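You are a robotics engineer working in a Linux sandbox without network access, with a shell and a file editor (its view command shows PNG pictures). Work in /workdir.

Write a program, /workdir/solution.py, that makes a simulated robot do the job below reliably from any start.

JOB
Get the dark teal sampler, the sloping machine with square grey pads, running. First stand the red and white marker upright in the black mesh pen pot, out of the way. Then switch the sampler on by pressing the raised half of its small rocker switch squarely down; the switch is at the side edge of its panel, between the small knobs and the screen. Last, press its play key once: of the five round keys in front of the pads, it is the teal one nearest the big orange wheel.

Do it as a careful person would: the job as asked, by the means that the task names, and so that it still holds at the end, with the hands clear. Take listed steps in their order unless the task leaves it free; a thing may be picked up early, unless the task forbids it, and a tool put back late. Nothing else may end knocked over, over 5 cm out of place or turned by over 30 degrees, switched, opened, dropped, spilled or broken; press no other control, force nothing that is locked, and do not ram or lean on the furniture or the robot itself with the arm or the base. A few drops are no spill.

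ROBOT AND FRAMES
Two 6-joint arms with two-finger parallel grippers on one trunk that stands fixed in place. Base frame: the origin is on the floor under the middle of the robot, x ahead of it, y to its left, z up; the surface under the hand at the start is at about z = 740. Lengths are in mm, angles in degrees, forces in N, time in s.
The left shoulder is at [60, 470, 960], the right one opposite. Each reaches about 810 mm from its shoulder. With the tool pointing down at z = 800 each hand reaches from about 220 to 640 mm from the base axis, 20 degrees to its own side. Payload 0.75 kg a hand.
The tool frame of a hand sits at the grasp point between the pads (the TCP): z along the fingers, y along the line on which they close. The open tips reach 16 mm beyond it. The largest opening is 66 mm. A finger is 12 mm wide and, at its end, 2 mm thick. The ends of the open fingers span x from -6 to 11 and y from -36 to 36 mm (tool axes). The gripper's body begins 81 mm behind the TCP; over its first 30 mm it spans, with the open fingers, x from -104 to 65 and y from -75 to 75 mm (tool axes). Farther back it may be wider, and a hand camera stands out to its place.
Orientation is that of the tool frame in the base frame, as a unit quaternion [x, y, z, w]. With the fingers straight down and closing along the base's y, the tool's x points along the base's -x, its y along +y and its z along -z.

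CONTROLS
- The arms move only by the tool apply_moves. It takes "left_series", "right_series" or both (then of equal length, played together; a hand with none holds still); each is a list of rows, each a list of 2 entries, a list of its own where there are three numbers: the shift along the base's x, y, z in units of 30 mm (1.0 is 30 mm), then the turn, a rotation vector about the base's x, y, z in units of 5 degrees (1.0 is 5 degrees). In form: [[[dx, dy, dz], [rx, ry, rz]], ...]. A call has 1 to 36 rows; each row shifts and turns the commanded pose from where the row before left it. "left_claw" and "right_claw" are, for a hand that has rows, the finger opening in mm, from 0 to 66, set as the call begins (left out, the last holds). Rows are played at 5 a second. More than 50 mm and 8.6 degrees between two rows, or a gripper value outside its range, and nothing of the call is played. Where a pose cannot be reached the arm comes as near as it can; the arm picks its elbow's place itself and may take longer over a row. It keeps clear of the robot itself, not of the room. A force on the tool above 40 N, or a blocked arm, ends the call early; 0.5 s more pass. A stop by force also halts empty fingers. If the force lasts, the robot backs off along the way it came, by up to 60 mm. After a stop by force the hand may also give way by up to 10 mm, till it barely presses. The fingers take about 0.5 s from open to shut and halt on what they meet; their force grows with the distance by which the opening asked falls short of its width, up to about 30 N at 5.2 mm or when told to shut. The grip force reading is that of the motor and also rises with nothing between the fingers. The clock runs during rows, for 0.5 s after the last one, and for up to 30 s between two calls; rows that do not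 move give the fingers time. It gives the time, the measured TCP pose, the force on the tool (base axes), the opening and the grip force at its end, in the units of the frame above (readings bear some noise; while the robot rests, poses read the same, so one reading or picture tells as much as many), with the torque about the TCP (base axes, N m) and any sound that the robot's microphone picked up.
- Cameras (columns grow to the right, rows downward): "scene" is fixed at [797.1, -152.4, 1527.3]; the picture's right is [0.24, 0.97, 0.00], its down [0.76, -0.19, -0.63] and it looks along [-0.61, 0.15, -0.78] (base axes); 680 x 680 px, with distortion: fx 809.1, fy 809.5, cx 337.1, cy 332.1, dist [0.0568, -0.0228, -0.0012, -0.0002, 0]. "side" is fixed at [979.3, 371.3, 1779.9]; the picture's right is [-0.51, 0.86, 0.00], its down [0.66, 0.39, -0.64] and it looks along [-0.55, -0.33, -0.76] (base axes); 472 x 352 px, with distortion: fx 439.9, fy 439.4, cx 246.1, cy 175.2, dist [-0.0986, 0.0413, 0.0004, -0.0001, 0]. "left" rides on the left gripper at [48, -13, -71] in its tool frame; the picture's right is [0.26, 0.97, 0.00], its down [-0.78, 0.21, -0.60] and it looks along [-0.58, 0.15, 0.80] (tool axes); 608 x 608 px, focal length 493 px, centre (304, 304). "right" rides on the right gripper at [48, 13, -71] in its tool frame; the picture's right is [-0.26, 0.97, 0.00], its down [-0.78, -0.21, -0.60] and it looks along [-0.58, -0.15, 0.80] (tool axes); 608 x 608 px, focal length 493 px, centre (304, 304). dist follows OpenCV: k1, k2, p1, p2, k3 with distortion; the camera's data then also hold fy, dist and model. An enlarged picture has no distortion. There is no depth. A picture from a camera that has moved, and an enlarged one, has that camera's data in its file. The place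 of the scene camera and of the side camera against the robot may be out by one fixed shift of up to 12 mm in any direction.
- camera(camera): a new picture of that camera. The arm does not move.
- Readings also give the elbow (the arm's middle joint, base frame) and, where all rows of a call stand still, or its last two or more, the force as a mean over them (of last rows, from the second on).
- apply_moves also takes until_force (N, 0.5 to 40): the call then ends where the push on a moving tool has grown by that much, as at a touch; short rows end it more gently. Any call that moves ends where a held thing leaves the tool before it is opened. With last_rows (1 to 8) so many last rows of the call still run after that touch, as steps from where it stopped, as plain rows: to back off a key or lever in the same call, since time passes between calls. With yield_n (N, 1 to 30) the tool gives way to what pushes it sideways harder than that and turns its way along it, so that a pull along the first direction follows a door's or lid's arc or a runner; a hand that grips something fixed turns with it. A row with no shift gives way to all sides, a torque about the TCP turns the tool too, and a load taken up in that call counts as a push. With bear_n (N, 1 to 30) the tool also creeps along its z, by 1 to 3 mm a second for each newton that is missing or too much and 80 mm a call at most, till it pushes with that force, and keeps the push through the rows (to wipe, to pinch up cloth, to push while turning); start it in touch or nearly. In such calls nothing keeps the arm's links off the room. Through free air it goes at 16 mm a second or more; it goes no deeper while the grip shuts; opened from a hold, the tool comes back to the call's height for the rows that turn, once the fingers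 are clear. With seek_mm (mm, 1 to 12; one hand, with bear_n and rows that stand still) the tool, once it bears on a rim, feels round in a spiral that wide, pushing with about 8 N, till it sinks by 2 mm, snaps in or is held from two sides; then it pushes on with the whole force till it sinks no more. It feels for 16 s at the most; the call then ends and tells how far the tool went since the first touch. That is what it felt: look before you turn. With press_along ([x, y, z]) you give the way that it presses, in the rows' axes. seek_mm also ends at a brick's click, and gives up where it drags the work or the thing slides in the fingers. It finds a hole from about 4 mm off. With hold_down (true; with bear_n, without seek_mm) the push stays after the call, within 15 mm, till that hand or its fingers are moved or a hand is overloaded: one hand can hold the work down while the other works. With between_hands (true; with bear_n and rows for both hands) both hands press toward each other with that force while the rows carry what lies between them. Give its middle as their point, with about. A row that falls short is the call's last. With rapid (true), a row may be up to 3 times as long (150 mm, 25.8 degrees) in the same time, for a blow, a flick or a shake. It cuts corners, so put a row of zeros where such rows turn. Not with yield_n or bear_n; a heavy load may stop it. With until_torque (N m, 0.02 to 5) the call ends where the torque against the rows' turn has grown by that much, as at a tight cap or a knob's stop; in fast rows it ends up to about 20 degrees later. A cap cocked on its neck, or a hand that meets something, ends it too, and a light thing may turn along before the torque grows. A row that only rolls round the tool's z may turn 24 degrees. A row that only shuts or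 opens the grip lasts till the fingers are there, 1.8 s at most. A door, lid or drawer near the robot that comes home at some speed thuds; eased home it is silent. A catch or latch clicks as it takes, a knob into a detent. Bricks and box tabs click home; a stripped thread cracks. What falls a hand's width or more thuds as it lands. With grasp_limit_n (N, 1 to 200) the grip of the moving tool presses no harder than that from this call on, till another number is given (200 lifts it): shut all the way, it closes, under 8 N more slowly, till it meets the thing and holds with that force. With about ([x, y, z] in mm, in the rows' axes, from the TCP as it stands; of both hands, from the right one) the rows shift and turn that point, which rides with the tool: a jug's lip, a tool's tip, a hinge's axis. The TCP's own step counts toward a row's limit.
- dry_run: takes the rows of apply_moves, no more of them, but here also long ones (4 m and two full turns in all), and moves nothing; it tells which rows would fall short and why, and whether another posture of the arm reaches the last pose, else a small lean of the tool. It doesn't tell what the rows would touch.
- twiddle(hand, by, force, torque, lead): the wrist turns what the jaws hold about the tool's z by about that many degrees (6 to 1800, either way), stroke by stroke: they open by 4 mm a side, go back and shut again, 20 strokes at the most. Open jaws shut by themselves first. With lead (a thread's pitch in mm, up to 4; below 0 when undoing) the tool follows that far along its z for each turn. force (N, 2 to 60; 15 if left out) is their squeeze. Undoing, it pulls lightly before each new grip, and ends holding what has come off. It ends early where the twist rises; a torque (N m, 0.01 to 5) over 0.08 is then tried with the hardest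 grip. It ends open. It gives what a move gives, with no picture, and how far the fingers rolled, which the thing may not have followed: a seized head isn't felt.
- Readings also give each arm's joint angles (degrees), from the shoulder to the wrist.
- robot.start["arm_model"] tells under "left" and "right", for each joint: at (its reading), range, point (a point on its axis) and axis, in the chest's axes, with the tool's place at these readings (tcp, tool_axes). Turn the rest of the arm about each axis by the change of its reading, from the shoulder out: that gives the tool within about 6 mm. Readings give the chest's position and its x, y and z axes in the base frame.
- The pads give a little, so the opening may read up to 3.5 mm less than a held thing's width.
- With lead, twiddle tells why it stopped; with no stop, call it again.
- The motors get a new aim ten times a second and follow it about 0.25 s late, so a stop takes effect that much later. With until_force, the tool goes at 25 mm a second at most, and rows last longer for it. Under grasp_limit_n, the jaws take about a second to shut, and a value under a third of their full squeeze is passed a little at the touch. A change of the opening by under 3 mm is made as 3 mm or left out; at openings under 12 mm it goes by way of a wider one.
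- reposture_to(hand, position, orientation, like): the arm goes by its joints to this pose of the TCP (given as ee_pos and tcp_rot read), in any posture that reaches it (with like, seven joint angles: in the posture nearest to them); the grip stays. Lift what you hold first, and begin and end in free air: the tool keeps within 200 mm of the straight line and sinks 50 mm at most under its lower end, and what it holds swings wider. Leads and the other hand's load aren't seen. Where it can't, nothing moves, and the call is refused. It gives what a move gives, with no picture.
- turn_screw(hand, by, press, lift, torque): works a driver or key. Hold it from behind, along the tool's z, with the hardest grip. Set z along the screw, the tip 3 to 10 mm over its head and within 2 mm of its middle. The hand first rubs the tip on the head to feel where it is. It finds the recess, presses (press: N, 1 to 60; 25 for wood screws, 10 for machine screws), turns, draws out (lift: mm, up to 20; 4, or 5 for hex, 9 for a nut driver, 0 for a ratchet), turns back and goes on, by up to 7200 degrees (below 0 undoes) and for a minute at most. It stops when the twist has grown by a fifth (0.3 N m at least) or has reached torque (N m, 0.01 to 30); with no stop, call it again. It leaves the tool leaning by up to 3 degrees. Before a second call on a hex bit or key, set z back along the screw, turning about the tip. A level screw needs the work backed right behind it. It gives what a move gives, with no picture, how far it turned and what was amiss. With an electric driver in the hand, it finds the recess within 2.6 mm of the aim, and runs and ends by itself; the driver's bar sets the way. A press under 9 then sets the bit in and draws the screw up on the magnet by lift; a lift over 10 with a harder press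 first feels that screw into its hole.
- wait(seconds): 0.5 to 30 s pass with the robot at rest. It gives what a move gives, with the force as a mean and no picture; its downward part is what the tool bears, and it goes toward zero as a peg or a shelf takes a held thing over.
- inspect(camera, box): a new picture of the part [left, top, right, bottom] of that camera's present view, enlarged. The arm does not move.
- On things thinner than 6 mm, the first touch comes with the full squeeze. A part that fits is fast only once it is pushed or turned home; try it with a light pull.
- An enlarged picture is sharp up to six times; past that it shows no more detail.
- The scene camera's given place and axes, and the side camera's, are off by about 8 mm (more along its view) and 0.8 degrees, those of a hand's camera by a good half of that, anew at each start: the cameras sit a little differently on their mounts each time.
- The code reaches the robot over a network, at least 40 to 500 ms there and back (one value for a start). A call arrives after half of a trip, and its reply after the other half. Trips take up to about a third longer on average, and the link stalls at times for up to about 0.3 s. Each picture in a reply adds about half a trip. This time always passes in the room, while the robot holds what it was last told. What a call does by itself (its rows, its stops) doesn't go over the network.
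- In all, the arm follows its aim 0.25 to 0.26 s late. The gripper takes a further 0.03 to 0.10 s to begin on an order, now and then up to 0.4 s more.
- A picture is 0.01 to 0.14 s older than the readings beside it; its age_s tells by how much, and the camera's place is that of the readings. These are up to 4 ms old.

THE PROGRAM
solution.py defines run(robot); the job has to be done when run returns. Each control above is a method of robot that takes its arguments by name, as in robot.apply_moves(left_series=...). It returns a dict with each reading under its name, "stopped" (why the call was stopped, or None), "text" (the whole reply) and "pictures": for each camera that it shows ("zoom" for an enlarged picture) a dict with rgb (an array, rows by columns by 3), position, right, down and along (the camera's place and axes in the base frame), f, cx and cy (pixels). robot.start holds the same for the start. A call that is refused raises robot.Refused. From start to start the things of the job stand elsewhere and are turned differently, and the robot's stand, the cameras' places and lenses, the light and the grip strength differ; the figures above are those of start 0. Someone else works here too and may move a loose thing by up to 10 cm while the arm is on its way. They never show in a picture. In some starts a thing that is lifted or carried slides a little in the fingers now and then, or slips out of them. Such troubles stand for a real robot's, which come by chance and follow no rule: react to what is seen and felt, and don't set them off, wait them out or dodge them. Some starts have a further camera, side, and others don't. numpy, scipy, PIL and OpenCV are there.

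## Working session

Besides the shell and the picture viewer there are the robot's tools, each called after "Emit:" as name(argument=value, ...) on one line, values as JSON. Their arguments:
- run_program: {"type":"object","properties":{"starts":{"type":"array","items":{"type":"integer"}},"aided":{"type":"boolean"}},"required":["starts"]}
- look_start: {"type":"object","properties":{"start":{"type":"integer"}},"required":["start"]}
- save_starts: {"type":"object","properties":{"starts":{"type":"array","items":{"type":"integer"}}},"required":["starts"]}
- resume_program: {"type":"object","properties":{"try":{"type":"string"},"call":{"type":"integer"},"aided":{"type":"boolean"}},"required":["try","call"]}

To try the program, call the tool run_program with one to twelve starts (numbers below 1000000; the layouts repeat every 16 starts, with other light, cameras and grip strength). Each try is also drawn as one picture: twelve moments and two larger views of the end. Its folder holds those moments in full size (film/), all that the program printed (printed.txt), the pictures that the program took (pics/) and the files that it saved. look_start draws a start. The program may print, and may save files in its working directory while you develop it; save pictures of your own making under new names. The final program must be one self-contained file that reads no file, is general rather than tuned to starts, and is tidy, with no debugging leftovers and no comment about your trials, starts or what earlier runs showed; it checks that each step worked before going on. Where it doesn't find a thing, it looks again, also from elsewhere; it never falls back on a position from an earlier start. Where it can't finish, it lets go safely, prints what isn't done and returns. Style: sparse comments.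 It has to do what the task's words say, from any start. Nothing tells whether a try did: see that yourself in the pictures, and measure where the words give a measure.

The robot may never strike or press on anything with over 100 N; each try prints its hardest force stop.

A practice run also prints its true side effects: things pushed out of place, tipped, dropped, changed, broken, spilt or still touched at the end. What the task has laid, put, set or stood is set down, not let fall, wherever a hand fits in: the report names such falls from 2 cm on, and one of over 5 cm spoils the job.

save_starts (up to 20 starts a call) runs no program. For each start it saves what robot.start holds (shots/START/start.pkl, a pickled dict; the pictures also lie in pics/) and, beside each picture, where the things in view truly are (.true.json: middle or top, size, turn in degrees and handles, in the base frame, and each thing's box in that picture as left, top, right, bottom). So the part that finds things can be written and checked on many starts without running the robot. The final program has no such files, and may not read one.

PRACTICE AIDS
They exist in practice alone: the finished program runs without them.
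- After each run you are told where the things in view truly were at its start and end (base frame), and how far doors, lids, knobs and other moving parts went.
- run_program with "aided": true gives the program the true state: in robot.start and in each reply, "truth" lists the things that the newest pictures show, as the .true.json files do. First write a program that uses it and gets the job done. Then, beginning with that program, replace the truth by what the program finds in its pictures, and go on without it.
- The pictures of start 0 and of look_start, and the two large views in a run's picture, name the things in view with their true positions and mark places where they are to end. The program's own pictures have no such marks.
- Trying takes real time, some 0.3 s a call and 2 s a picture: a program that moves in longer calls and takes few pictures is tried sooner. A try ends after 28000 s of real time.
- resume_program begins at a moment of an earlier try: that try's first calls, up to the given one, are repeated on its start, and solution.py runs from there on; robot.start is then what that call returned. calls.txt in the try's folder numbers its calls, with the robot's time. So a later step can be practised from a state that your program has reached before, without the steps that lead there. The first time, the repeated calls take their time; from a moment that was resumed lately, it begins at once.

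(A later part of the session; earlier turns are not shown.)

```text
Done: the marker stands in the pot, the sampler is on and its play key was pressed.
calls 94 pics 31 cpu 20

start 414: the program ran to its end; ended at 251 s after 95 calls; force stops 0; side effects: none; picture: runs/052_start414/film.png
truly, at the start (base frame, mm): marker pen middle [277.0, 17.0, 749.0], turned 55.0 degrees; pen pot top [310.0, 177.0, 744.0], turned 7.0 degrees; sampler power switch middle [568.0, -33.0, 822.0], turned to -12.0 degrees (shut -12.0, open 12.0); sampler play key middle [514.0, -246.0, 807.0], slid to -0.0 (shut 0.0, open 2.0); pen pot middle [310.0, 177.0, 789.0], turned 7.0 degrees; drinking glass middle [466.0, 186.0, 799.0], turned -90.0 degrees; computer mouse scroll wheel middle [342.0, 320.0, 767.0], turned to -0.0 degrees (shut 0.0, open 360.0); computer mouse middle [315.0, 319.0, 761.0], turned -92.0 degrees; sampler tempo wheel middle [464.0, -100.0, 814.0], turned to 90.0 degrees (shut 0.0, open 270.0); sampler record gain knob middle [513.0, -59.0, 823.0], turned to 135.0 degrees (shut 0.0, open 270.0); midi keyboard high g key middle [581.0, 143.0, 794.0], turned to -0.0 degrees (shut 0.0, open 3.0); midi keyboard high a key middle [581.0, 119.0, 794.0], turned to -0.0 degrees (shut 0.0, open 3.0); midi keyboard high d key middle [576.0, 213.0, 794.0], turned to -0.0 degrees (shut 0.0, open 3.0); sampler bar key middle [466.0, -146.0, 806.0], slid to -0.0 (shut 0.0, open 2.0); midi keyboard high f key middle [587.0, 168.0, 794.0], turned to -0.0 degrees (shut 0.0, open 3.0); midi keyboard high e key middle [588.0, 188.0, 794.0], turned to -0.0 degrees (shut 0.0, open 3.0)
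truly, at the end (base frame, mm): marker pen middle [311.0, 173.0, 811.0], turned 156.0 degrees; pen pot top [310.0, 177.0, 744.0], turned 7.0 degrees; sampler power switch middle [568.0, -33.0, 823.0], turned to 12.0 degrees (shut -12.0, open 12.0); sampler play key middle [514.0, -246.0, 807.0], slid to -0.0 (shut 0.0, open 2.0); computer mouse scroll wheel middle [342.0, 320.0, 767.0], turned to -0.0 degrees (shut 0.0, open 360.0); computer keyboard close bracket key middle [328.0, 547.0, 751.0], slid to -0.0 (shut 0.0, open 2.0); computer mouse middle [315.0, 319.0, 761.0], turned -92.0 degrees; computer keyboard delete key middle [349.0, 551.0, 753.0], slid to -0.0 (shut 0.0, open 2.0); charging pad middle [412.0, 400.0, 745.0], turned -90.0 degrees; computer keyboard up key middle [287.0, 539.0, 748.0], slid to -0.0 (shut 0.0, open 2.0); computer keyboard enter key middle [306.0, 554.0, 750.0], slid to -0.0 (shut 0.0, open 2.0); computer keyboard right key middle [266.0, 535.0, 747.0], slid to -0.0 (shut 0.0, open 2.0); computer keyboard open bracket key middle [324.0, 568.0, 751.0], slid to -0.0 (shut 0.0, open 2.0); computer keyboard minus key middle [345.0, 572.0, 753.0], slid to -0.0 (shut 0.0, open 2.0); computer keyboard slash key middle [283.0, 560.0, 748.0], slid to -0.0 (shut 0.0, open 2.0); computer keyboard down key middle [262.0, 556.0, 747.0], slid to -0.0 (shut 0.0, open 2.0)
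truly, parts that move: sampler power switch turns from -12 (shut) to 12 (open) degrees: -12 at the start, -12 to 12 on the way, 12 at the end; sampler play key slides from 0 (shut) to 2 (open) mm: -0 at the start, -0 to 2 on the way, -0 at the end; computer mouse scroll wheel turns from 0 (shut) to 360 (open) degrees: -0 at the start, -0 to -0 on the way, -0 at the end; sampler tempo wheel turns from 0 (shut) to 270 (open) degrees: 90 at the start, 90 to 90 on the way, 90 at the end; sampler record gain knob turns from 0 (shut) to 270 (open) degrees: 135 at the start, 135 to 135 on the way, 135 at the end; midi keyboard high g key turns from 0 (shut) to 3 (open) degrees: -0 at the start, -0 to -0 on the way, -0 at the end; midi keyboard high a key turns from 0 (shut) to 3 (open) degrees: -0 at the start, -0 to -0 on the way, -0 at the end; midi keyboard high d key turns from 0 (shut) to 3 (open) degrees: -0 at the start, -0 to -0 on the way, -0 at the end
lost in check_hold
press r 7 clicks 1
press r 5 clicks 1
The play key clicked once.
Done: the marker stands in the pot, the sampler is on and its play key was pressed.
calls 96 pics 30 cpu 22

start 406: the program ran to its end; ended at 207 s after 79 calls; force stops 0; side effects: none; picture: runs/052_start406/film.png
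truly, at the start (base frame, mm): marker pen middle [303.0, 91.0, 749.0], turned 87.0 degrees; pen pot top [238.0, 241.0, 744.0], turned -136.0 degrees; sampler power switch middle [568.0, 17.0, 822.0], turned to -12.0 degrees (shut -12.0, open 12.0); sampler play key middle [514.0, -196.0, 807.0], slid to -0.0 (shut 0.0, open 2.0); pen pot middle [238.0, 241.0, 789.0], turned -136.0 degrees; sampler tempo wheel middle [464.0, -50.0, 814.0], turned to 90.0 degrees (shut 0.0, open 270.0); sampler bar key middle [466.0, -96.0, 806.0], slid to -0.0 (shut 0.0, open 2.0); sampler step key middle [475.0, -116.0, 806.0], slid to -0.0 (shut 0.0, open 2.0); sampler loop key middle [490.0, -85.0, 808.0], slid to -0.0 (shut 0.0, open 2.0); sampler tap key middle [485.0, -135.0, 806.0], slid to -0.0 (shut 0.0, open 2.0); sampler song key middle [499.0, -105.0, 808.0], slid to -0.0 (shut 0.0, open 2.0); sampler undo key middle [494.0, -155.0, 806.0], slid to -0.0 (shut 0.0, open 2.0); sampler trim key middle [508.0, -125.0, 808.0], slid to -0.0 (shut 0.0, open 2.0); drinking glass middle [466.0, 236.0, 799.0], turned -90.0 degrees; sampler record gain knob middle [513.0, -8.0, 823.0], turned to 135.0 degrees (shut 0.0, open 270.0); sampler volume knob middle [529.0, -42.0, 823.0], turned to 135.0 degrees (shut 0.0, open 270.0)
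truly, at the end (base frame, mm): marker pen middle [240.0, 240.0, 811.0], turned -135.0 degrees; pen pot top [238.0, 241.0, 744.0], turned -136.0 degrees; sampler power switch middle [568.0, 17.0, 823.0], turned to 12.0 degrees (shut -12.0, open 12.0); sampler play key middle [514.0, -196.0, 807.0], slid to -0.0 (shut 0.0, open 2.0); computer mouse scroll wheel middle [342.0, 371.0, 767.0], turned to -0.0 degrees (shut 0.0, open 360.0); computer mouse middle [315.0, 369.0, 761.0], turned -92.0 degrees; charging pad middle [412.0, 450.0, 745.0], turned -90.0 degrees; computer keyboard close bracket key middle [328.0, 597.0, 751.0], slid to -0.0 (shut 0.0, open 2.0); computer keyboard delete key middle [349.0, 601.0, 753.0], slid to -0.0 (shut 0.0, open 2.0); computer keyboard up key middle [287.0, 589.0, 748.0], slid to -0.0 (shut 0.0, open 2.0); computer keyboard enter key middle [306.0, 604.0, 750.0], slid to -0.0 (shut 0.0, open 2.0); computer keyboard right key middle [266.0, 585.0, 747.0], slid to -0.0 (shut 0.0, open 2.0); computer keyboard open bracket key middle [324.0, 618.0, 751.0], slid to -0.0 (shut 0.0, open 2.0); computer keyboard minus key middle [345.0, 622.0, 753.0], slid to -0.0 (shut 0.0, open 2.0); computer keyboard slash key middle [283.0, 610.0, 748.0], slid to -0.0 (shut 0.0, open 2.0); pad controller pad eleven middle [468.0, -604.0, 762.0], slid to -0.0 (shut 0.0, open 2.0)
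truly, parts that move: sampler power switch turns from -12 (shut) to 12 (open) degrees: -12 at the start, -12 to 12 on the way, 12 at the end; sampler play key slides from 0 (shut) to 2 (open) mm: -0 at the start, -0 to 2 on the way, -0 at the end; sampler tempo wheel turns from 0 (shut) to 270 (open) degrees: 90 at the start, 90 to 90 on the way, 90 at the end; sampler bar key slides from 0 (shut) to 2 (open) mm: -0 at the start, -0 to -0 on the way, -0 at the end; sampler step key slides from 0 (shut) to 2 (open) mm: -0 at the start, -0 to -0 on the way, -0 at the end; sampler loop key slides from 0 (shut) to 2 (open) mm: -0 at the start, -0 to -0 on the way, -0 at the end; sampler tap key slides from 0 (shut) to 2 (open) mm: -0 at the start, -0 to -0 on the way, -0 at the end; sampler song key slides from 0 (shut) to 2 (open) mm: -0 at the start, -0 to -0 on the way, -0 at the end
press l 7 clicks 1
press r 5 clicks 1
The play key clicked once.
Done: the marker stands in the pot, the sampler is on and its play key was pressed.
calls 80 pics 22 cpu 17

start 402: the program ran to its end; ended at 204 s after 75 calls; force stops 0; side effects: none; picture: runs/052_start402/film.png
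truly, at the start (base frame, mm): marker pen middle [304.0, 139.0, 749.0], turned -158.0 degrees; pen pot top [305.0, 251.0, 744.0], turned 153.0 degrees; sampler power switch middle [568.0, 17.0, 822.0], turned to -12.0 degrees (shut -12.0, open 12.0); sampler play key middle [514.0, -196.0, 807.0], slid to -0.0 (shut 0.0, open 2.0); sampler tempo wheel middle [464.0, -50.0, 814.0], turned to 90.0 degrees (shut 0.0, open 270.0); sampler bar key middle [466.0, -96.0, 806.0], slid to -0.0 (shut 0.0, open 2.0); sampler step key middle [475.0, -116.0, 806.0], slid to -0.0 (shut 0.0, open 2.0); sampler tap key middle [485.0, -135.0, 806.0], slid to -0.0 (shut 0.0, open 2.0); sampler loop key middle [490.0, -85.0, 808.0], slid to -0.0 (shut 0.0, open 2.0); pen pot middle [305.0, 251.0, 789.0], turned 153.0 degrees; sampler song key middle [499.0, -105.0, 808.0], slid to -0.0 (shut 0.0, open 2.0); sampler undo key middle [494.0, -155.0, 806.0], slid to -0.0 (shut 0.0, open 2.0); sampler trim key middle [508.0, -125.0, 808.0], slid to -0.0 (shut 0.0, open 2.0); sampler load key middle [517.0, -144.0, 808.0], slid to -0.0 (shut 0.0, open 2.0); sampler volume knob middle [529.0, -42.0, 823.0], turned to 135.0 degrees (shut 0.0, open 270.0); sampler record gain knob middle [513.0, -8.0, 823.0], turned to 135.0 degrees (shut 0.0, open 270.0)
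truly, at the end (base frame, mm): marker pen middle [305.0, 269.0, 810.0], turned 81.0 degrees; pen pot top [305.0, 251.0, 744.0], turned 153.0 degrees; sampler power switch middle [568.0, 17.0, 823.0], turned to 12.0 degrees (shut -12.0, open 12.0); sampler play key middle [514.0, -196.0, 807.0], slid to -0.0 (shut 0.0, open 2.0); computer mouse scroll wheel middle [342.0, 371.0, 767.0], turned to -0.0 degrees (shut 0.0, open 360.0); computer mouse middle [315.0, 369.0, 761.0], turned -92.0 degrees; charging pad middle [412.0, 450.0, 745.0], turned -90.0 degrees; pen pot middle [305.0, 251.0, 789.0], turned 153.0 degrees; sampler erase key middle [581.0, -341.0, 807.0], slid to -0.0 (shut 0.0, open 2.0); sampler save key middle [564.0, -305.0, 807.0], slid to -0.0 (shut 0.0, open 2.0); pad controller pad eleven middle [468.0, -604.0, 762.0], slid to -0.0 (shut 0.0, open 2.0); sampler record key middle [548.0, -268.0, 807.0], slid to -0.0 (shut 0.0, open 2.0); drinking glass middle [466.0, 236.0, 799.0], turned -90.0 degrees; sampler stop key middle [531.0, -232.0, 807.0], slid to -0.0 (shut 0.0, open 2.0); pad controller pad twelve middle [518.0, -604.0, 762.0], slid to -0.0 (shut 0.0, open 2.0); sampler pad five middle [626.0, -320.0, 812.0], slid to -0.0 (shut 0.0, open 2.0)
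truly, parts that move: sampler power switch turns from -12 (shut) to 12 (open) degrees: -12 at the start, -12 to 12 on the way, 12 at the end; sampler play key slides from 0 (shut) to 2 (open) mm: -0 at the start, -0 to 2 on the way, -0 at the end; sampler tempo wheel turns from 0 (shut) to 270 (open) degrees: 90 at the start, 90 to 90 on the way, 90 at the end; sampler bar key slides from 0 (shut) to 2 (open) mm: -0 at the start, -0 to -0 on the way, -0 at the end; sampler step key slides from 0 (shut) to 2 (open) mm: -0 at the start, -0 to -0 on the way, -0 at the end; sampler tap key slides from 0 (shut) to 2 (open) mm: -0 at the start, -0 to -0 on the way, -0 at the end; sampler loop key slides from 0 (shut) to 2 (open) mm: -0 at the start, -0 to -0 on the way, -0 at the end; sampler song key slides from 0 (shut) to 2 (open) mm: -0 at the start, -0 to -0 on the way, -0 at the end
press l 7 clicks 1
press r 5 clicks 1
The play key clicked once.
Done: the marker stands in the pot, the sampler is on and its play key was pressed.
calls 76 pics 22 cpu 15

start 404: the program ran to its end; ended at 170 s after 69 calls; force stops 2, the hardest at 40 N; side effects: none; picture: runs/052_start404/film.png
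truly, at the start (base frame, mm): marker pen middle [288.0, -66.0, 749.0], turned 31.0 degrees; pen pot top [512.0, -55.0, 744.0], turned 41.0 degrees; sampler power switch middle [484.0, -389.0, 822.0], turned to -12.0 degrees (shut -12.0, open 12.0); sampler play key middle [296.0, -502.0, 807.0], slid to -0.0 (shut 0.0, open 2.0); looper track four key middle [577.0, -573.0, 993.0], slid to -0.0 (shut 0.0, open 2.0); looper track three key middle [640.0, -503.0, 993.0], slid to -0.0 (shut 0.0, open 2.0); looper track four level knob middle [631.0, -568.0, 1002.0], turned to 210.0 degrees (shut 0.0, open 270.0); sampler filter slider middle [400.0, -491.0, 822.0], slid to 30.0 (shut 0.0, open 50.0); sampler decay slider middle [384.0, -457.0, 819.0], slid to 4.0 (shut 0.0, open 50.0); sampler attack slider middle [397.0, -434.0, 820.0], slid to 8.0 (shut 0.0, open 50.0); looper track four stop key middle [617.0, -609.0, 997.0], slid to -0.0 (shut 0.0, open 2.0); sampler volume knob middle [415.0, -404.0, 823.0], turned to 135.0 degrees (shut 0.0, open 270.0); sampler tune knob middle [462.0, -421.0, 828.0], turned to 135.0 degrees (shut 0.0, open 270.0); sampler decay reset key middle [456.0, -483.0, 820.0], slid to -0.0 (shut 0.0, open 2.0); sampler attack reset key middle [465.0, -459.0, 820.0], slid to -0.0 (shut 0.0, open 2.0); sampler filter reset key middle [447.0, -508.0, 820.0], slid to -0.0 (shut 0.0, open 2.0)
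truly, at the end (base frame, mm): marker pen middle [513.0, -55.0, 811.0], turned -21.0 degrees; pen pot top [512.0, -55.0, 744.0], turned 41.0 degrees; sampler power switch middle [485.0, -390.0, 823.0], turned to 12.0 degrees (shut -12.0, open 12.0); sampler play key middle [296.0, -502.0, 807.0], slid to -0.0 (shut 0.0, open 2.0); sampler decay slider middle [384.0, -457.0, 819.0], slid to 4.0 (shut 0.0, open 50.0); sampler filter slider middle [400.0, -491.0, 822.0], slid to 30.0 (shut 0.0, open 50.0); sampler attack slider middle [397.0, -434.0, 820.0], slid to 8.0 (shut 0.0, open 50.0); sampler load key middle [334.0, -468.0, 808.0], slid to -0.0 (shut 0.0, open 2.0); sampler trim key middle [342.0, -447.0, 808.0], slid to -0.0 (shut 0.0, open 2.0); sampler song key middle [350.0, -427.0, 808.0], slid to -0.0 (shut 0.0, open 2.0); sampler pad one middle [342.0, -519.0, 812.0], slid to -0.0 (shut 0.0, open 2.0); sampler undo key middle [310.0, -459.0, 806.0], slid to -0.0 (shut 0.0, open 2.0); sampler tap key middle [318.0, -438.0, 806.0], slid to -0.0 (shut 0.0, open 2.0); sampler volume knob middle [415.0, -404.0, 823.0], turned to 135.0 degrees (shut 0.0, open 270.0); sampler step key middle [325.0, -418.0, 806.0], slid to -0.0 (shut 0.0, open 2.0); sampler loop key middle [357.0, -406.0, 808.0], slid to -0.0 (shut 0.0, open 2.0)
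truly, parts that move: sampler power switch turns from -12 (shut) to 12 (open) degrees: -12 at the start, -12 to 12 on the way, 12 at the end; sampler play key slides from 0 (shut) to 2 (open) mm: -0 at the start, -0 to 2 on the way, -0 at the end; looper track four key slides from 0 (shut) to 2 (open) mm: -0 at the start, -0 to -0 on the way, -0 at the end; looper track three key slides from 0 (shut) to 2 (open) mm: -0 at the start, -0 to -0 on the way, -0 at the end; looper track four level knob turns from 0 (shut) to 270 (open) degrees: 210 at the start, 210 to 210 on the way, 210 at the end; sampler filter slider slides from 0 (shut) to 50 (open) mm: 30 at the start, 30 to 30 on the way, 30 at the end; sampler decay slider slides from 0 (shut) to 50 (open) mm: 4 at the start, 4 to 4 on the way, 4 at the end; sampler attack slider slides from 0 (shut) to 50 (open) mm: 8 at the start, 8 to 8 on the way, 8 at the end
lost in follow_marker
stop: stopped in row 3 (right hand): the force on the tool passed its limit  elbow 37
stop: stopped in row 3 (right hand): the force on the tool passed its limit  elbow 37
press r 7 clicks 1
press r 5 clicks 1
The play key clicked once.
Done: the marker stands in the pot, the sampler is on and its play key was pressed.
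calls 70 pics 19 cpu 11

start 409: the program ran to its end; ended at 203 s after 75 calls; force stops 0; side effects: none; picture: runs/052_start409/film.png
truly, at the start (base frame, mm): marker pen middle [253.0, 185.0, 749.0], turned -111.0 degrees; pen pot top [368.0, 230.0, 744.0], turned -116.0 degrees; sampler power switch middle [618.0, 67.0, 822.0], turned to -12.0 degrees (shut -12.0, open 12.0); sampler play key middle [564.0, -146.0, 807.0], slid to -0.0 (shut 0.0, open 2.0); pen pot middle [368.0, 230.0, 789.0], turned -116.0 degrees; sampler tempo wheel middle [514.0, 0.0, 814.0], turned to 90.0 degrees (shut 0.0, open 270.0); sampler bar key middle [516.0, -46.0, 806.0], slid to -0.0 (shut 0.0, open 2.0); sampler step key middle [525.0, -66.0, 806.0], slid to -0.0 (shut 0.0, open 2.0); sampler tap key middle [535.0, -86.0, 806.0], slid to -0.0 (shut 0.0, open 2.0); sampler loop key middle [539.0, -35.0, 808.0], slid to -0.0 (shut 0.0, open 2.0); sampler song key middle [549.0, -55.0, 808.0], slid to -0.0 (shut 0.0, open 2.0); sampler undo key middle [544.0, -106.0, 806.0], slid to -0.0 (shut 0.0, open 2.0); drinking glass middle [516.0, 286.0, 799.0], turned -90.0 degrees; sampler trim key middle [558.0, -75.0, 808.0], slid to -0.0 (shut 0.0, open 2.0); sampler record gain knob middle [563.0, 41.0, 823.0], turned to 135.0 degrees (shut 0.0, open 270.0); sampler load key middle [567.0, -95.0, 808.0], slid to -0.0 (shut 0.0, open 2.0)
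truly, at the end (base frame, mm): marker pen middle [370.0, 252.0, 812.0], turned 76.0 degrees; pen pot top [368.0, 230.0, 744.0], turned -116.0 degrees; sampler power switch middle [619.0, 67.0, 823.0], turned to 12.0 degrees (shut -12.0, open 12.0); sampler play key middle [564.0, -146.0, 807.0], slid to -0.0 (shut 0.0, open 2.0); computer mouse scroll wheel middle [392.0, 420.0, 767.0], turned to -0.0 degrees (shut 0.0, open 360.0); computer mouse middle [365.0, 419.0, 761.0], turned -92.0 degrees; charging pad middle [462.0, 500.0, 745.0], turned -90.0 degrees; pen pot middle [368.0, 230.0, 789.0], turned -116.0 degrees; drinking glass middle [516.0, 286.0, 799.0], turned -90.0 degrees; pad controller pad eleven middle [518.0, -554.0, 762.0], slid to -0.0 (shut 0.0, open 2.0); computer keyboard right key middle [316.0, 635.0, 747.0], slid to -0.0 (shut 0.0, open 2.0); computer keyboard up key middle [337.0, 639.0, 748.0], slid to -0.0 (shut 0.0, open 2.0); computer keyboard close bracket key middle [378.0, 647.0, 751.0], slid to -0.0 (shut 0.0, open 2.0); computer keyboard enter key middle [356.0, 654.0, 750.0], slid to -0.0 (shut 0.0, open 2.0); computer keyboard delete key middle [399.0, 651.0, 753.0], slid to -0.0 (shut 0.0, open 2.0); computer keyboard down key middle [312.0, 656.0, 747.0], slid to -0.0 (shut 0.0, open 2.0)
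truly, parts that move: sampler power switch turns from -12 (shut) to 12 (open) degrees: -12 at the start, -12 to 12 on the way, 12 at the end; sampler play key slides from 0 (shut) to 2 (open) mm: -0 at the start, -0 to 2 on the way, -0 at the end; sampler tempo wheel turns from 0 (shut) to 270 (open) degrees: 90 at the start, 90 to 90 on the way, 90 at the end; sampler bar key slides from 0 (shut) to 2 (open) mm: -0 at the start, -0 to -0 on the way, -0 at the end; sampler step key slides from 0 (shut) to 2 (open) mm: -0 at the start, -0 to -0 on the way, -0 at the end; sampler tap key slides from 0 (shut) to 2 (open) mm: -0 at the start, -0 to -0 on the way, -0 at the end; sampler loop key slides from 0 (shut) to 2 (open) mm: -0 at the start, -0 to -0 on the way, -0 at the end; sampler song key slides from 0 (shut) to 2 (open) mm: -0 at the start, -0 to -0 on the way, -0 at the end
press l 7 clicks 1
press r 5 clicks 1
The play key clicked once.
Done: the marker stands in the pot, the sampler is on and its play key was pressed.
calls 76 pics 22 cpu 13

start 416: the program ran to its end; ended at 226 s after 84 calls; force stops 0; side effects: none; picture: runs/052_start416/film.png
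truly, at the start (base frame, mm): marker pen middle [245.0, 64.0, 749.0], turned -83.0 degrees; pen pot top [332.0, 196.0, 744.0], turned 130.0 degrees; sampler power switch middle [568.0, 17.0, 822.0], turned to -12.0 degrees (shut -12.0, open 12.0); sampler play key middle [514.0, -196.0, 807.0], slid to -0.0 (shut 0.0, open 2.0); sampler bar key middle [466.0, -96.0, 806.0], slid to -0.0 (shut 0.0, open 2.0); sampler step key middle [475.0, -116.0, 806.0], slid to -0.0 (shut 0.0, open 2.0); sampler tempo wheel middle [464.0, -50.0, 814.0], turned to 90.0 degrees (shut 0.0, open 270.0); sampler tap key middle [485.0, -135.0, 806.0], slid to -0.0 (shut 0.0, open 2.0); pen pot middle [332.0, 196.0, 789.0], turned 130.0 degrees; sampler undo key middle [494.0, -155.0, 806.0], slid to -0.0 (shut 0.0, open 2.0); sampler loop key middle [490.0, -85.0, 808.0], slid to -0.0 (shut 0.0, open 2.0); sampler song key middle [499.0, -105.0, 808.0], slid to -0.0 (shut 0.0, open 2.0); sampler trim key middle [508.0, -125.0, 808.0], slid to -0.0 (shut 0.0, open 2.0); sampler load key middle [517.0, -144.0, 808.0], slid to -0.0 (shut 0.0, open 2.0); sampler attack slider middle [538.0, -77.0, 820.0], slid to 8.0 (shut 0.0, open 50.0); sampler decay slider middle [545.0, -102.0, 819.0], slid to 4.0 (shut 0.0, open 50.0)
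truly, at the end (base frame, mm): marker pen middle [341.0, 216.0, 811.0], turned 73.0 degrees; sampler power switch middle [568.0, 17.0, 823.0], turned to 12.0 degrees (shut -12.0, open 12.0); sampler play key middle [514.0, -196.0, 807.0], slid to -0.0 (shut 0.0, open 2.0); computer mouse scroll wheel middle [342.0, 371.0, 767.0], turned to -0.0 degrees (shut 0.0, open 360.0); computer mouse middle [315.0, 369.0, 761.0], turned -92.0 degrees; charging pad middle [412.0, 450.0, 745.0], turned -90.0 degrees; computer keyboard close bracket key middle [328.0, 597.0, 751.0], slid to -0.0 (shut 0.0, open 2.0); computer keyboard delete key middle [349.0, 601.0, 753.0], slid to -0.0 (shut 0.0, open 2.0); computer keyboard up key middle [287.0, 589.0, 748.0], slid to -0.0 (shut 0.0, open 2.0); computer keyboard right key middle [266.0, 585.0, 747.0], slid to -0.0 (shut 0.0, open 2.0); computer keyboard enter key middle [306.0, 604.0, 750.0], slid to -0.0 (shut 0.0, open 2.0); computer keyboard open bracket key middle [324.0, 618.0, 751.0], slid to -0.0 (shut 0.0, open 2.0); computer keyboard minus key middle [345.0, 622.0, 753.0], slid to -0.0 (shut 0.0, open 2.0); pad controller pad eleven middle [468.0, -604.0, 762.0], slid to -0.0 (shut 0.0, open 2.0); computer keyboard slash key middle [283.0, 610.0, 748.0], slid to -0.0 (shut 0.0, open 2.0); computer keyboard down key middle [262.0, 606.0, 747.0], slid to -0.0 (shut 0.0, open 2.0)
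truly, parts that move: sampler power switch turns from -12 (shut) to 12 (open) degrees: -12 at the start, -12 to 12 on the way, 12 at the end; sampler play key slides from 0 (shut) to 2 (open) mm: -0 at the start, -0 to 2 on the way, -0 at the end; sampler bar key slides from 0 (shut) to 2 (open) mm: -0 at the start, -0 to -0 on the way, -0 at the end; sampler step key slides from 0 (shut) to 2 (open) mm: -0 at the start, -0 to -0 on the way, -0 at the end; sampler tempo wheel turns from 0 (shut) to 270 (open) degrees: 90 at the start, 90 to 90 on the way, 90 at the end; sampler tap key slides from 0 (shut) to 2 (open) mm: -0 at the start, -0 to -0 on the way, -0 at the end; sampler undo key slides from 0 (shut) to 2 (open) mm: -0 at the start, -0 to -0 on the way, -0 at the end; sampler loop key slides from 0 (shut) to 2 (open) mm: -0 at the start, -0 to -0 on the way, -0 at the end
press l 7 clicks 1
press r 5 clicks 1
The play key clicked once.
Done: the marker stands in the pot, the sampler is on and its play key was pressed.
calls 85 pics 23 cpu 16

start 424: the program ran to its end; ended at 231 s after 79 calls; force stops 0; side effects: none; picture: runs/052_start424/film.png
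truly, at the start (base frame, mm): marker pen middle [231.0, 61.0, 749.0], turned 93.0 degrees; sampler power switch middle [568.0, 17.0, 822.0], turned to -12.0 degrees (shut -12.0, open 12.0); sampler play key middle [514.0, -196.0, 807.0], slid to -0.0 (shut 0.0, open 2.0); drinking glass middle [466.0, 236.0, 799.0], turned -90.0 degrees; pen pot middle [278.0, 234.0, 789.0], turned 121.0 degrees; midi keyboard high g key middle [581.0, 193.0, 794.0], turned to -0.0 degrees (shut 0.0, open 3.0); computer mouse scroll wheel middle [342.0, 370.0, 767.0], turned to -0.0 degrees (shut 0.0, open 360.0); midi keyboard high a key middle [581.0, 169.0, 794.0], turned to -0.0 degrees (shut 0.0, open 3.0); midi keyboard high d key middle [576.0, 263.0, 794.0], turned to -0.0 degrees (shut 0.0, open 3.0); midi keyboard high f key middle [587.0, 218.0, 794.0], turned to -0.0 degrees (shut 0.0, open 3.0); midi keyboard high e key middle [588.0, 238.0, 794.0], turned to -0.0 degrees (shut 0.0, open 3.0); midi keyboard high b key middle [587.0, 144.0, 794.0], turned to -0.0 degrees (shut 0.0, open 3.0); sampler record gain knob middle [513.0, -9.0, 823.0], turned to 135.0 degrees (shut 0.0, open 270.0); computer mouse middle [315.0, 369.0, 761.0], turned -92.0 degrees; midi keyboard high c key middle [588.0, 288.0, 794.0], turned to -0.0 degrees (shut 0.0, open 3.0); midi keyboard top c key middle [596.0, 122.0, 795.0], turned to -0.0 degrees (shut 0.0, open 3.0)
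truly, at the end (base frame, mm): marker pen middle [282.0, 254.0, 812.0], turned -108.0 degrees; sampler power switch middle [569.0, 17.0, 823.0], turned to 12.0 degrees (shut -12.0, open 12.0); sampler play key middle [514.0, -196.0, 807.0], slid to -0.0 (shut 0.0, open 2.0); computer mouse middle [315.0, 369.0, 761.0], turned -92.0 degrees; charging pad middle [412.0, 450.0, 745.0], turned -90.0 degrees; pen pot middle [278.0, 233.0, 789.0], turned 121.0 degrees; computer keyboard enter key middle [306.0, 604.0, 750.0], slid to -0.0 (shut 0.0, open 2.0); drinking glass middle [466.0, 236.0, 799.0], turned -90.0 degrees; pad controller pad eleven middle [468.0, -604.0, 762.0], slid to -0.0 (shut 0.0, open 2.0); midi keyboard middle d key middle [576.0, 428.0, 794.0], turned to -0.0 degrees (shut 0.0, open 3.0); midi keyboard middle c key middle [588.0, 453.0, 794.0], turned to -0.0 degrees (shut 0.0, open 3.0); midi keyboard tenor a key middle [581.0, 498.0, 794.0], turned to -0.0 degrees (shut 0.0, open 3.0); sampler erase key middle [581.0, -341.0, 807.0], slid to -0.0 (shut 0.0, open 2.0); midi keyboard middle e key middle [588.0, 403.0, 794.0], turned to -0.0 degrees (shut 0.0, open 3.0); midi keyboard tenor b key middle [587.0, 473.0, 794.0], turned to -0.0 degrees (shut 0.0, open 3.0); sampler save key middle [564.0, -305.0, 807.0], slid to -0.0 (shut 0.0, open 2.0)
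truly, parts that move: sampler power switch turns from -12 (shut) to 12 (open) degrees: -12 at the start, -12 to 12 on the way, 12 at the end; sampler play key slides from 0 (shut) to 2 (open) mm: -0 at the start, -0 to 2 on the way, -0 at the end; midi keyboard high g key turns from 0 (shut) to 3 (open) degrees: -0 at the start, -0 to -0 on the way, -0 at the end; computer mouse scroll wheel turns from 0 (shut) to 360 (open) degrees: -0 at the start, -0 to -0 on the way, -0 at the end; midi keyboard high a key turns from 0 (shut) to 3 (open) degrees: -0 at the start, -0 to -0 on the way, -0 at the end; midi keyboard high d key turns from 0 (shut) to 3 (open) degrees: -0 at the start, -0 to -0 on the way, -0 at the end; midi keyboard high f key turns from 0 (shut) to 3 (open) degrees: -0 at the start, -0 to -0 on the way, -0 at the end; midi keyboard high e key turns from 0 (shut) to 3 (open) degrees: -0 at the start, -0 to -0 on the way, -0 at the end
press l 7 clicks 1
press r 5 clicks 1
The play key clicked once.
Done: the marker stands in the pot, the sampler is on and its play key was pressed.
calls 80 pics 22 cpu 16

start 426: the program ran to its end; ended at 206 s after 82 calls; force stops 0; side effects: none; picture: runs/052_start426/film.png
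truly, at the start (base frame, mm): marker pen middle [278.0, 63.0, 749.0], turned 19.0 degrees; pen pot top [235.0, 211.0, 744.0], turned 51.0 degrees; sampler power switch middle [568.0, -33.0, 822.0], turned to -12.0 degrees (shut -12.0, open 12.0); sampler play key middle [514.0, -246.0, 807.0], slid to -0.0 (shut 0.0, open 2.0); pen pot middle [235.0, 211.0, 789.0], turned 51.0 degrees; sampler tempo wheel middle [464.0, -100.0, 814.0], turned to 90.0 degrees (shut 0.0, open 270.0); sampler bar key middle [466.0, -146.0, 806.0], slid to -0.0 (shut 0.0, open 2.0); sampler step key middle [475.0, -166.0, 806.0], slid to -0.0 (shut 0.0, open 2.0); sampler loop key middle [490.0, -135.0, 808.0], slid to -0.0 (shut 0.0, open 2.0); sampler record gain knob middle [513.0, -58.0, 823.0], turned to 135.0 degrees (shut 0.0, open 270.0); drinking glass middle [466.0, 186.0, 799.0], turned -90.0 degrees; sampler tap key middle [485.0, -185.0, 806.0], slid to -0.0 (shut 0.0, open 2.0); sampler song key middle [499.0, -155.0, 808.0], slid to -0.0 (shut 0.0, open 2.0); sampler volume knob middle [529.0, -92.0, 823.0], turned to 135.0 degrees (shut 0.0, open 270.0); sampler trim key middle [508.0, -175.0, 808.0], slid to -0.0 (shut 0.0, open 2.0); sampler undo key middle [494.0, -205.0, 806.0], slid to -0.0 (shut 0.0, open 2.0)
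truly, at the end (base frame, mm): marker pen middle [242.0, 214.0, 811.0], turned 175.0 degrees; sampler power switch middle [568.0, -33.0, 823.0], turned to 12.0 degrees (shut -12.0, open 12.0); sampler play key middle [514.0, -246.0, 807.0], slid to -0.0 (shut 0.0, open 2.0); computer mouse scroll wheel middle [342.0, 321.0, 767.0], turned to -0.0 degrees (shut 0.0, open 360.0); computer keyboard enter key middle [306.0, 554.0, 750.0], slid to -0.0 (shut 0.0, open 2.0); charging pad middle [412.0, 400.0, 745.0], turned -90.0 degrees; computer mouse middle [315.0, 319.0, 761.0], turned -92.0 degrees; sampler save key middle [564.0, -355.0, 807.0], slid to -0.0 (shut 0.0, open 2.0); sampler record key middle [548.0, -318.0, 807.0], slid to -0.0 (shut 0.0, open 2.0); sampler erase key middle [581.0, -391.0, 807.0], slid to -0.0 (shut 0.0, open 2.0); sampler stop key middle [531.0, -282.0, 807.0], slid to -0.0 (shut 0.0, open 2.0); midi keyboard tenor a key middle [581.0, 448.0, 794.0], turned to -0.0 degrees (shut 0.0, open 3.0); midi keyboard tenor g key middle [581.0, 472.0, 794.0], turned to -0.0 degrees (shut 0.0, open 3.0); midi keyboard middle d key middle [576.0, 378.0, 794.0], turned to -0.0 degrees (shut 0.0, open 3.0); midi keyboard tenor b key middle [587.0, 423.0, 794.0], turned to -0.0 degrees (shut 0.0, open 3.0); midi keyboard middle c key middle [588.0, 403.0, 794.0], turned to -0.0 degrees (shut 0.0, open 3.0)
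truly, parts that move: sampler power switch turns from -12 (shut) to 12 (open) degrees: -12 at the start, -12 to 12 on the way, 12 at the end; sampler play key slides from 0 (shut) to 2 (open) mm: -0 at the start, -0 to 2 on the way, -0 at the end; sampler tempo wheel turns from 0 (shut) to 270 (open) degrees: 90 at the start, 90 to 90 on the way, 90 at the end; sampler bar key slides from 0 (shut) to 2 (open) mm: -0 at the start, -0 to -0 on the way, -0 at the end; sampler step key slides from 0 (shut) to 2 (open) mm: -0 at the start, -0 to -0 on the way, -0 at the end; sampler loop key slides from 0 (shut) to 2 (open) mm: -0 at the start, -0 to -0 on the way, -0 at the end; sampler record gain knob turns from 0 (shut) to 270 (open) degrees: 135 at the start, 135 to 135 on the way, 135 at the end; sampler tap key slides from 0 (shut) to 2 (open) mm: -0 at the start, -0 to -0 on the way, -0 at the end
press r 7 clicks 1
press r 5 clicks 1
The play key clicked once.
Done: the marker stands in the pot, the sampler is on and its play key was pressed.
calls 83 pics 22 cpu 18

start 401: the program ran to its end; ended at 250 s after 89 calls; force stops 0; side effects: none; picture: runs/052_start401/film.png
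truly, at the start (base frame, mm): marker pen middle [346.0, 64.0, 749.0], turned 50.0 degrees; sampler power switch middle [618.0, 17.0, 822.0], turned to -12.0 degrees (shut -12.0, open 12.0); sampler play key middle [564.0, -196.0, 807.0], slid to -0.0 (shut 0.0, open 2.0); pen pot middle [265.0, 255.0, 789.0], turned 27.0 degrees; sampler tempo wheel middle [514.0, -50.0, 814.0], turned to 90.0 degrees (shut 0.0, open 270.0); sampler bar key middle [516.0, -96.0, 806.0], slid to -0.0 (shut 0.0, open 2.0); sampler step key middle [525.0, -116.0, 806.0], slid to -0.0 (shut 0.0, open 2.0); sampler loop key middle [539.0, -85.0, 808.0], slid to -0.0 (shut 0.0, open 2.0); sampler tap key middle [535.0, -136.0, 806.0], slid to -0.0 (shut 0.0, open 2.0); drinking glass middle [516.0, 236.0, 799.0], turned -90.0 degrees; sampler song key middle [549.0, -105.0, 808.0], slid to -0.0 (shut 0.0, open 2.0); sampler undo key middle [544.0, -156.0, 806.0], slid to -0.0 (shut 0.0, open 2.0); sampler record gain knob middle [563.0, -9.0, 823.0], turned to 135.0 degrees (shut 0.0, open 270.0); sampler trim key middle [558.0, -125.0, 808.0], slid to -0.0 (shut 0.0, open 2.0); sampler volume knob middle [579.0, -42.0, 823.0], turned to 135.0 degrees (shut 0.0, open 270.0); sampler load key middle [567.0, -145.0, 808.0], slid to -0.0 (shut 0.0, open 2.0)
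truly, at the end (base frame, mm): marker pen middle [265.0, 257.0, 811.0], turned 87.0 degrees; sampler power switch middle [619.0, 17.0, 823.0], turned to 12.0 degrees (shut -12.0, open 12.0); sampler play key middle [564.0, -196.0, 807.0], slid to -0.0 (shut 0.0, open 2.0); computer mouse scroll wheel middle [392.0, 370.0, 767.0], turned to -0.0 degrees (shut 0.0, open 360.0); computer mouse middle [365.0, 369.0, 761.0], turned -92.0 degrees; charging pad middle [462.0, 450.0, 745.0], turned -90.0 degrees; pen pot middle [265.0, 255.0, 789.0], turned 27.0 degrees; computer keyboard enter key middle [356.0, 604.0, 750.0], slid to -0.0 (shut 0.0, open 2.0); pad controller pad eleven middle [518.0, -604.0, 762.0], slid to -0.0 (shut 0.0, open 2.0); drinking glass middle [516.0, 236.0, 799.0], turned -90.0 degrees; sampler save key middle [614.0, -305.0, 807.0], slid to -0.0 (shut 0.0, open 2.0); sampler erase key middle [631.0, -341.0, 807.0], slid to -0.0 (shut 0.0, open 2.0); sampler record key middle [597.0, -268.0, 807.0], slid to -0.0 (shut 0.0, open 2.0); midi keyboard middle d key middle [626.0, 428.0, 794.0], turned to -0.0 degrees (shut 0.0, open 3.0); pad controller pad twelve middle [568.0, -604.0, 762.0], slid to -0.0 (shut 0.0, open 2.0); midi keyboard tenor a key middle [631.0, 498.0, 794.0], turned to -0.0 degrees (shut 0.0, open 3.0)
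truly, parts that move: sampler power switch turns from -12 (shut) to 12 (open) degrees: -12 at the start, -12 to 12 on the way, 12 at the end; sampler play key slides from 0 (shut) to 2 (open) mm: -0 at the start, -0 to 2 on the way, -0 at the end; sampler tempo wheel turns from 0 (shut) to 270 (open) degrees: 90 at the start, 90 to 90 on the way, 90 at the end; sampler bar key slides from 0 (shut) to 2 (open) mm: -0 at the start, -0 to -0 on the way, -0 at the end; sampler step key slides from 0 (shut) to 2 (open) mm: -0 at the start, -0 to -0 on the way, -0 at the end; sampler loop key slides from 0 (shut) to 2 (open) mm: -0 at the start, -0 to -0 on the way, -0 at the end; sampler tap key slides from 0 (shut) to 2 (open) mm: -0 at the start, -0 to -0 on the way, -0 at the end; sampler song key slides from 0 (shut) to 2 (open) mm: -0 at the start, -0 to -0 on the way, -0 at the end
lost in follow_marker
press l 7 clicks 1
press r 5 clicks 1
The play key clicked once.
Done: the marker stands in the pot, the sampler is on and its play key was pressed.
calls 90 pics 25 cpu 18
```

```bash
cd /workdir && cat build.sh && ./build.sh && wc -l solution.py && ls && diff -r src dev/src_v7 && echo same
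```

```text
#!/bin/bash
# usage: build.sh [extra dev files]
cd /workdir; cat src/*.py "$@" > solution.py; python3 -m py_compile solution.py && rm -rf __pycache__; wc -l solution.py
1321 solution.py
1321 solution.py
build.sh
dev
pics
runs
shots
solution.py
src
start0
view
same
```

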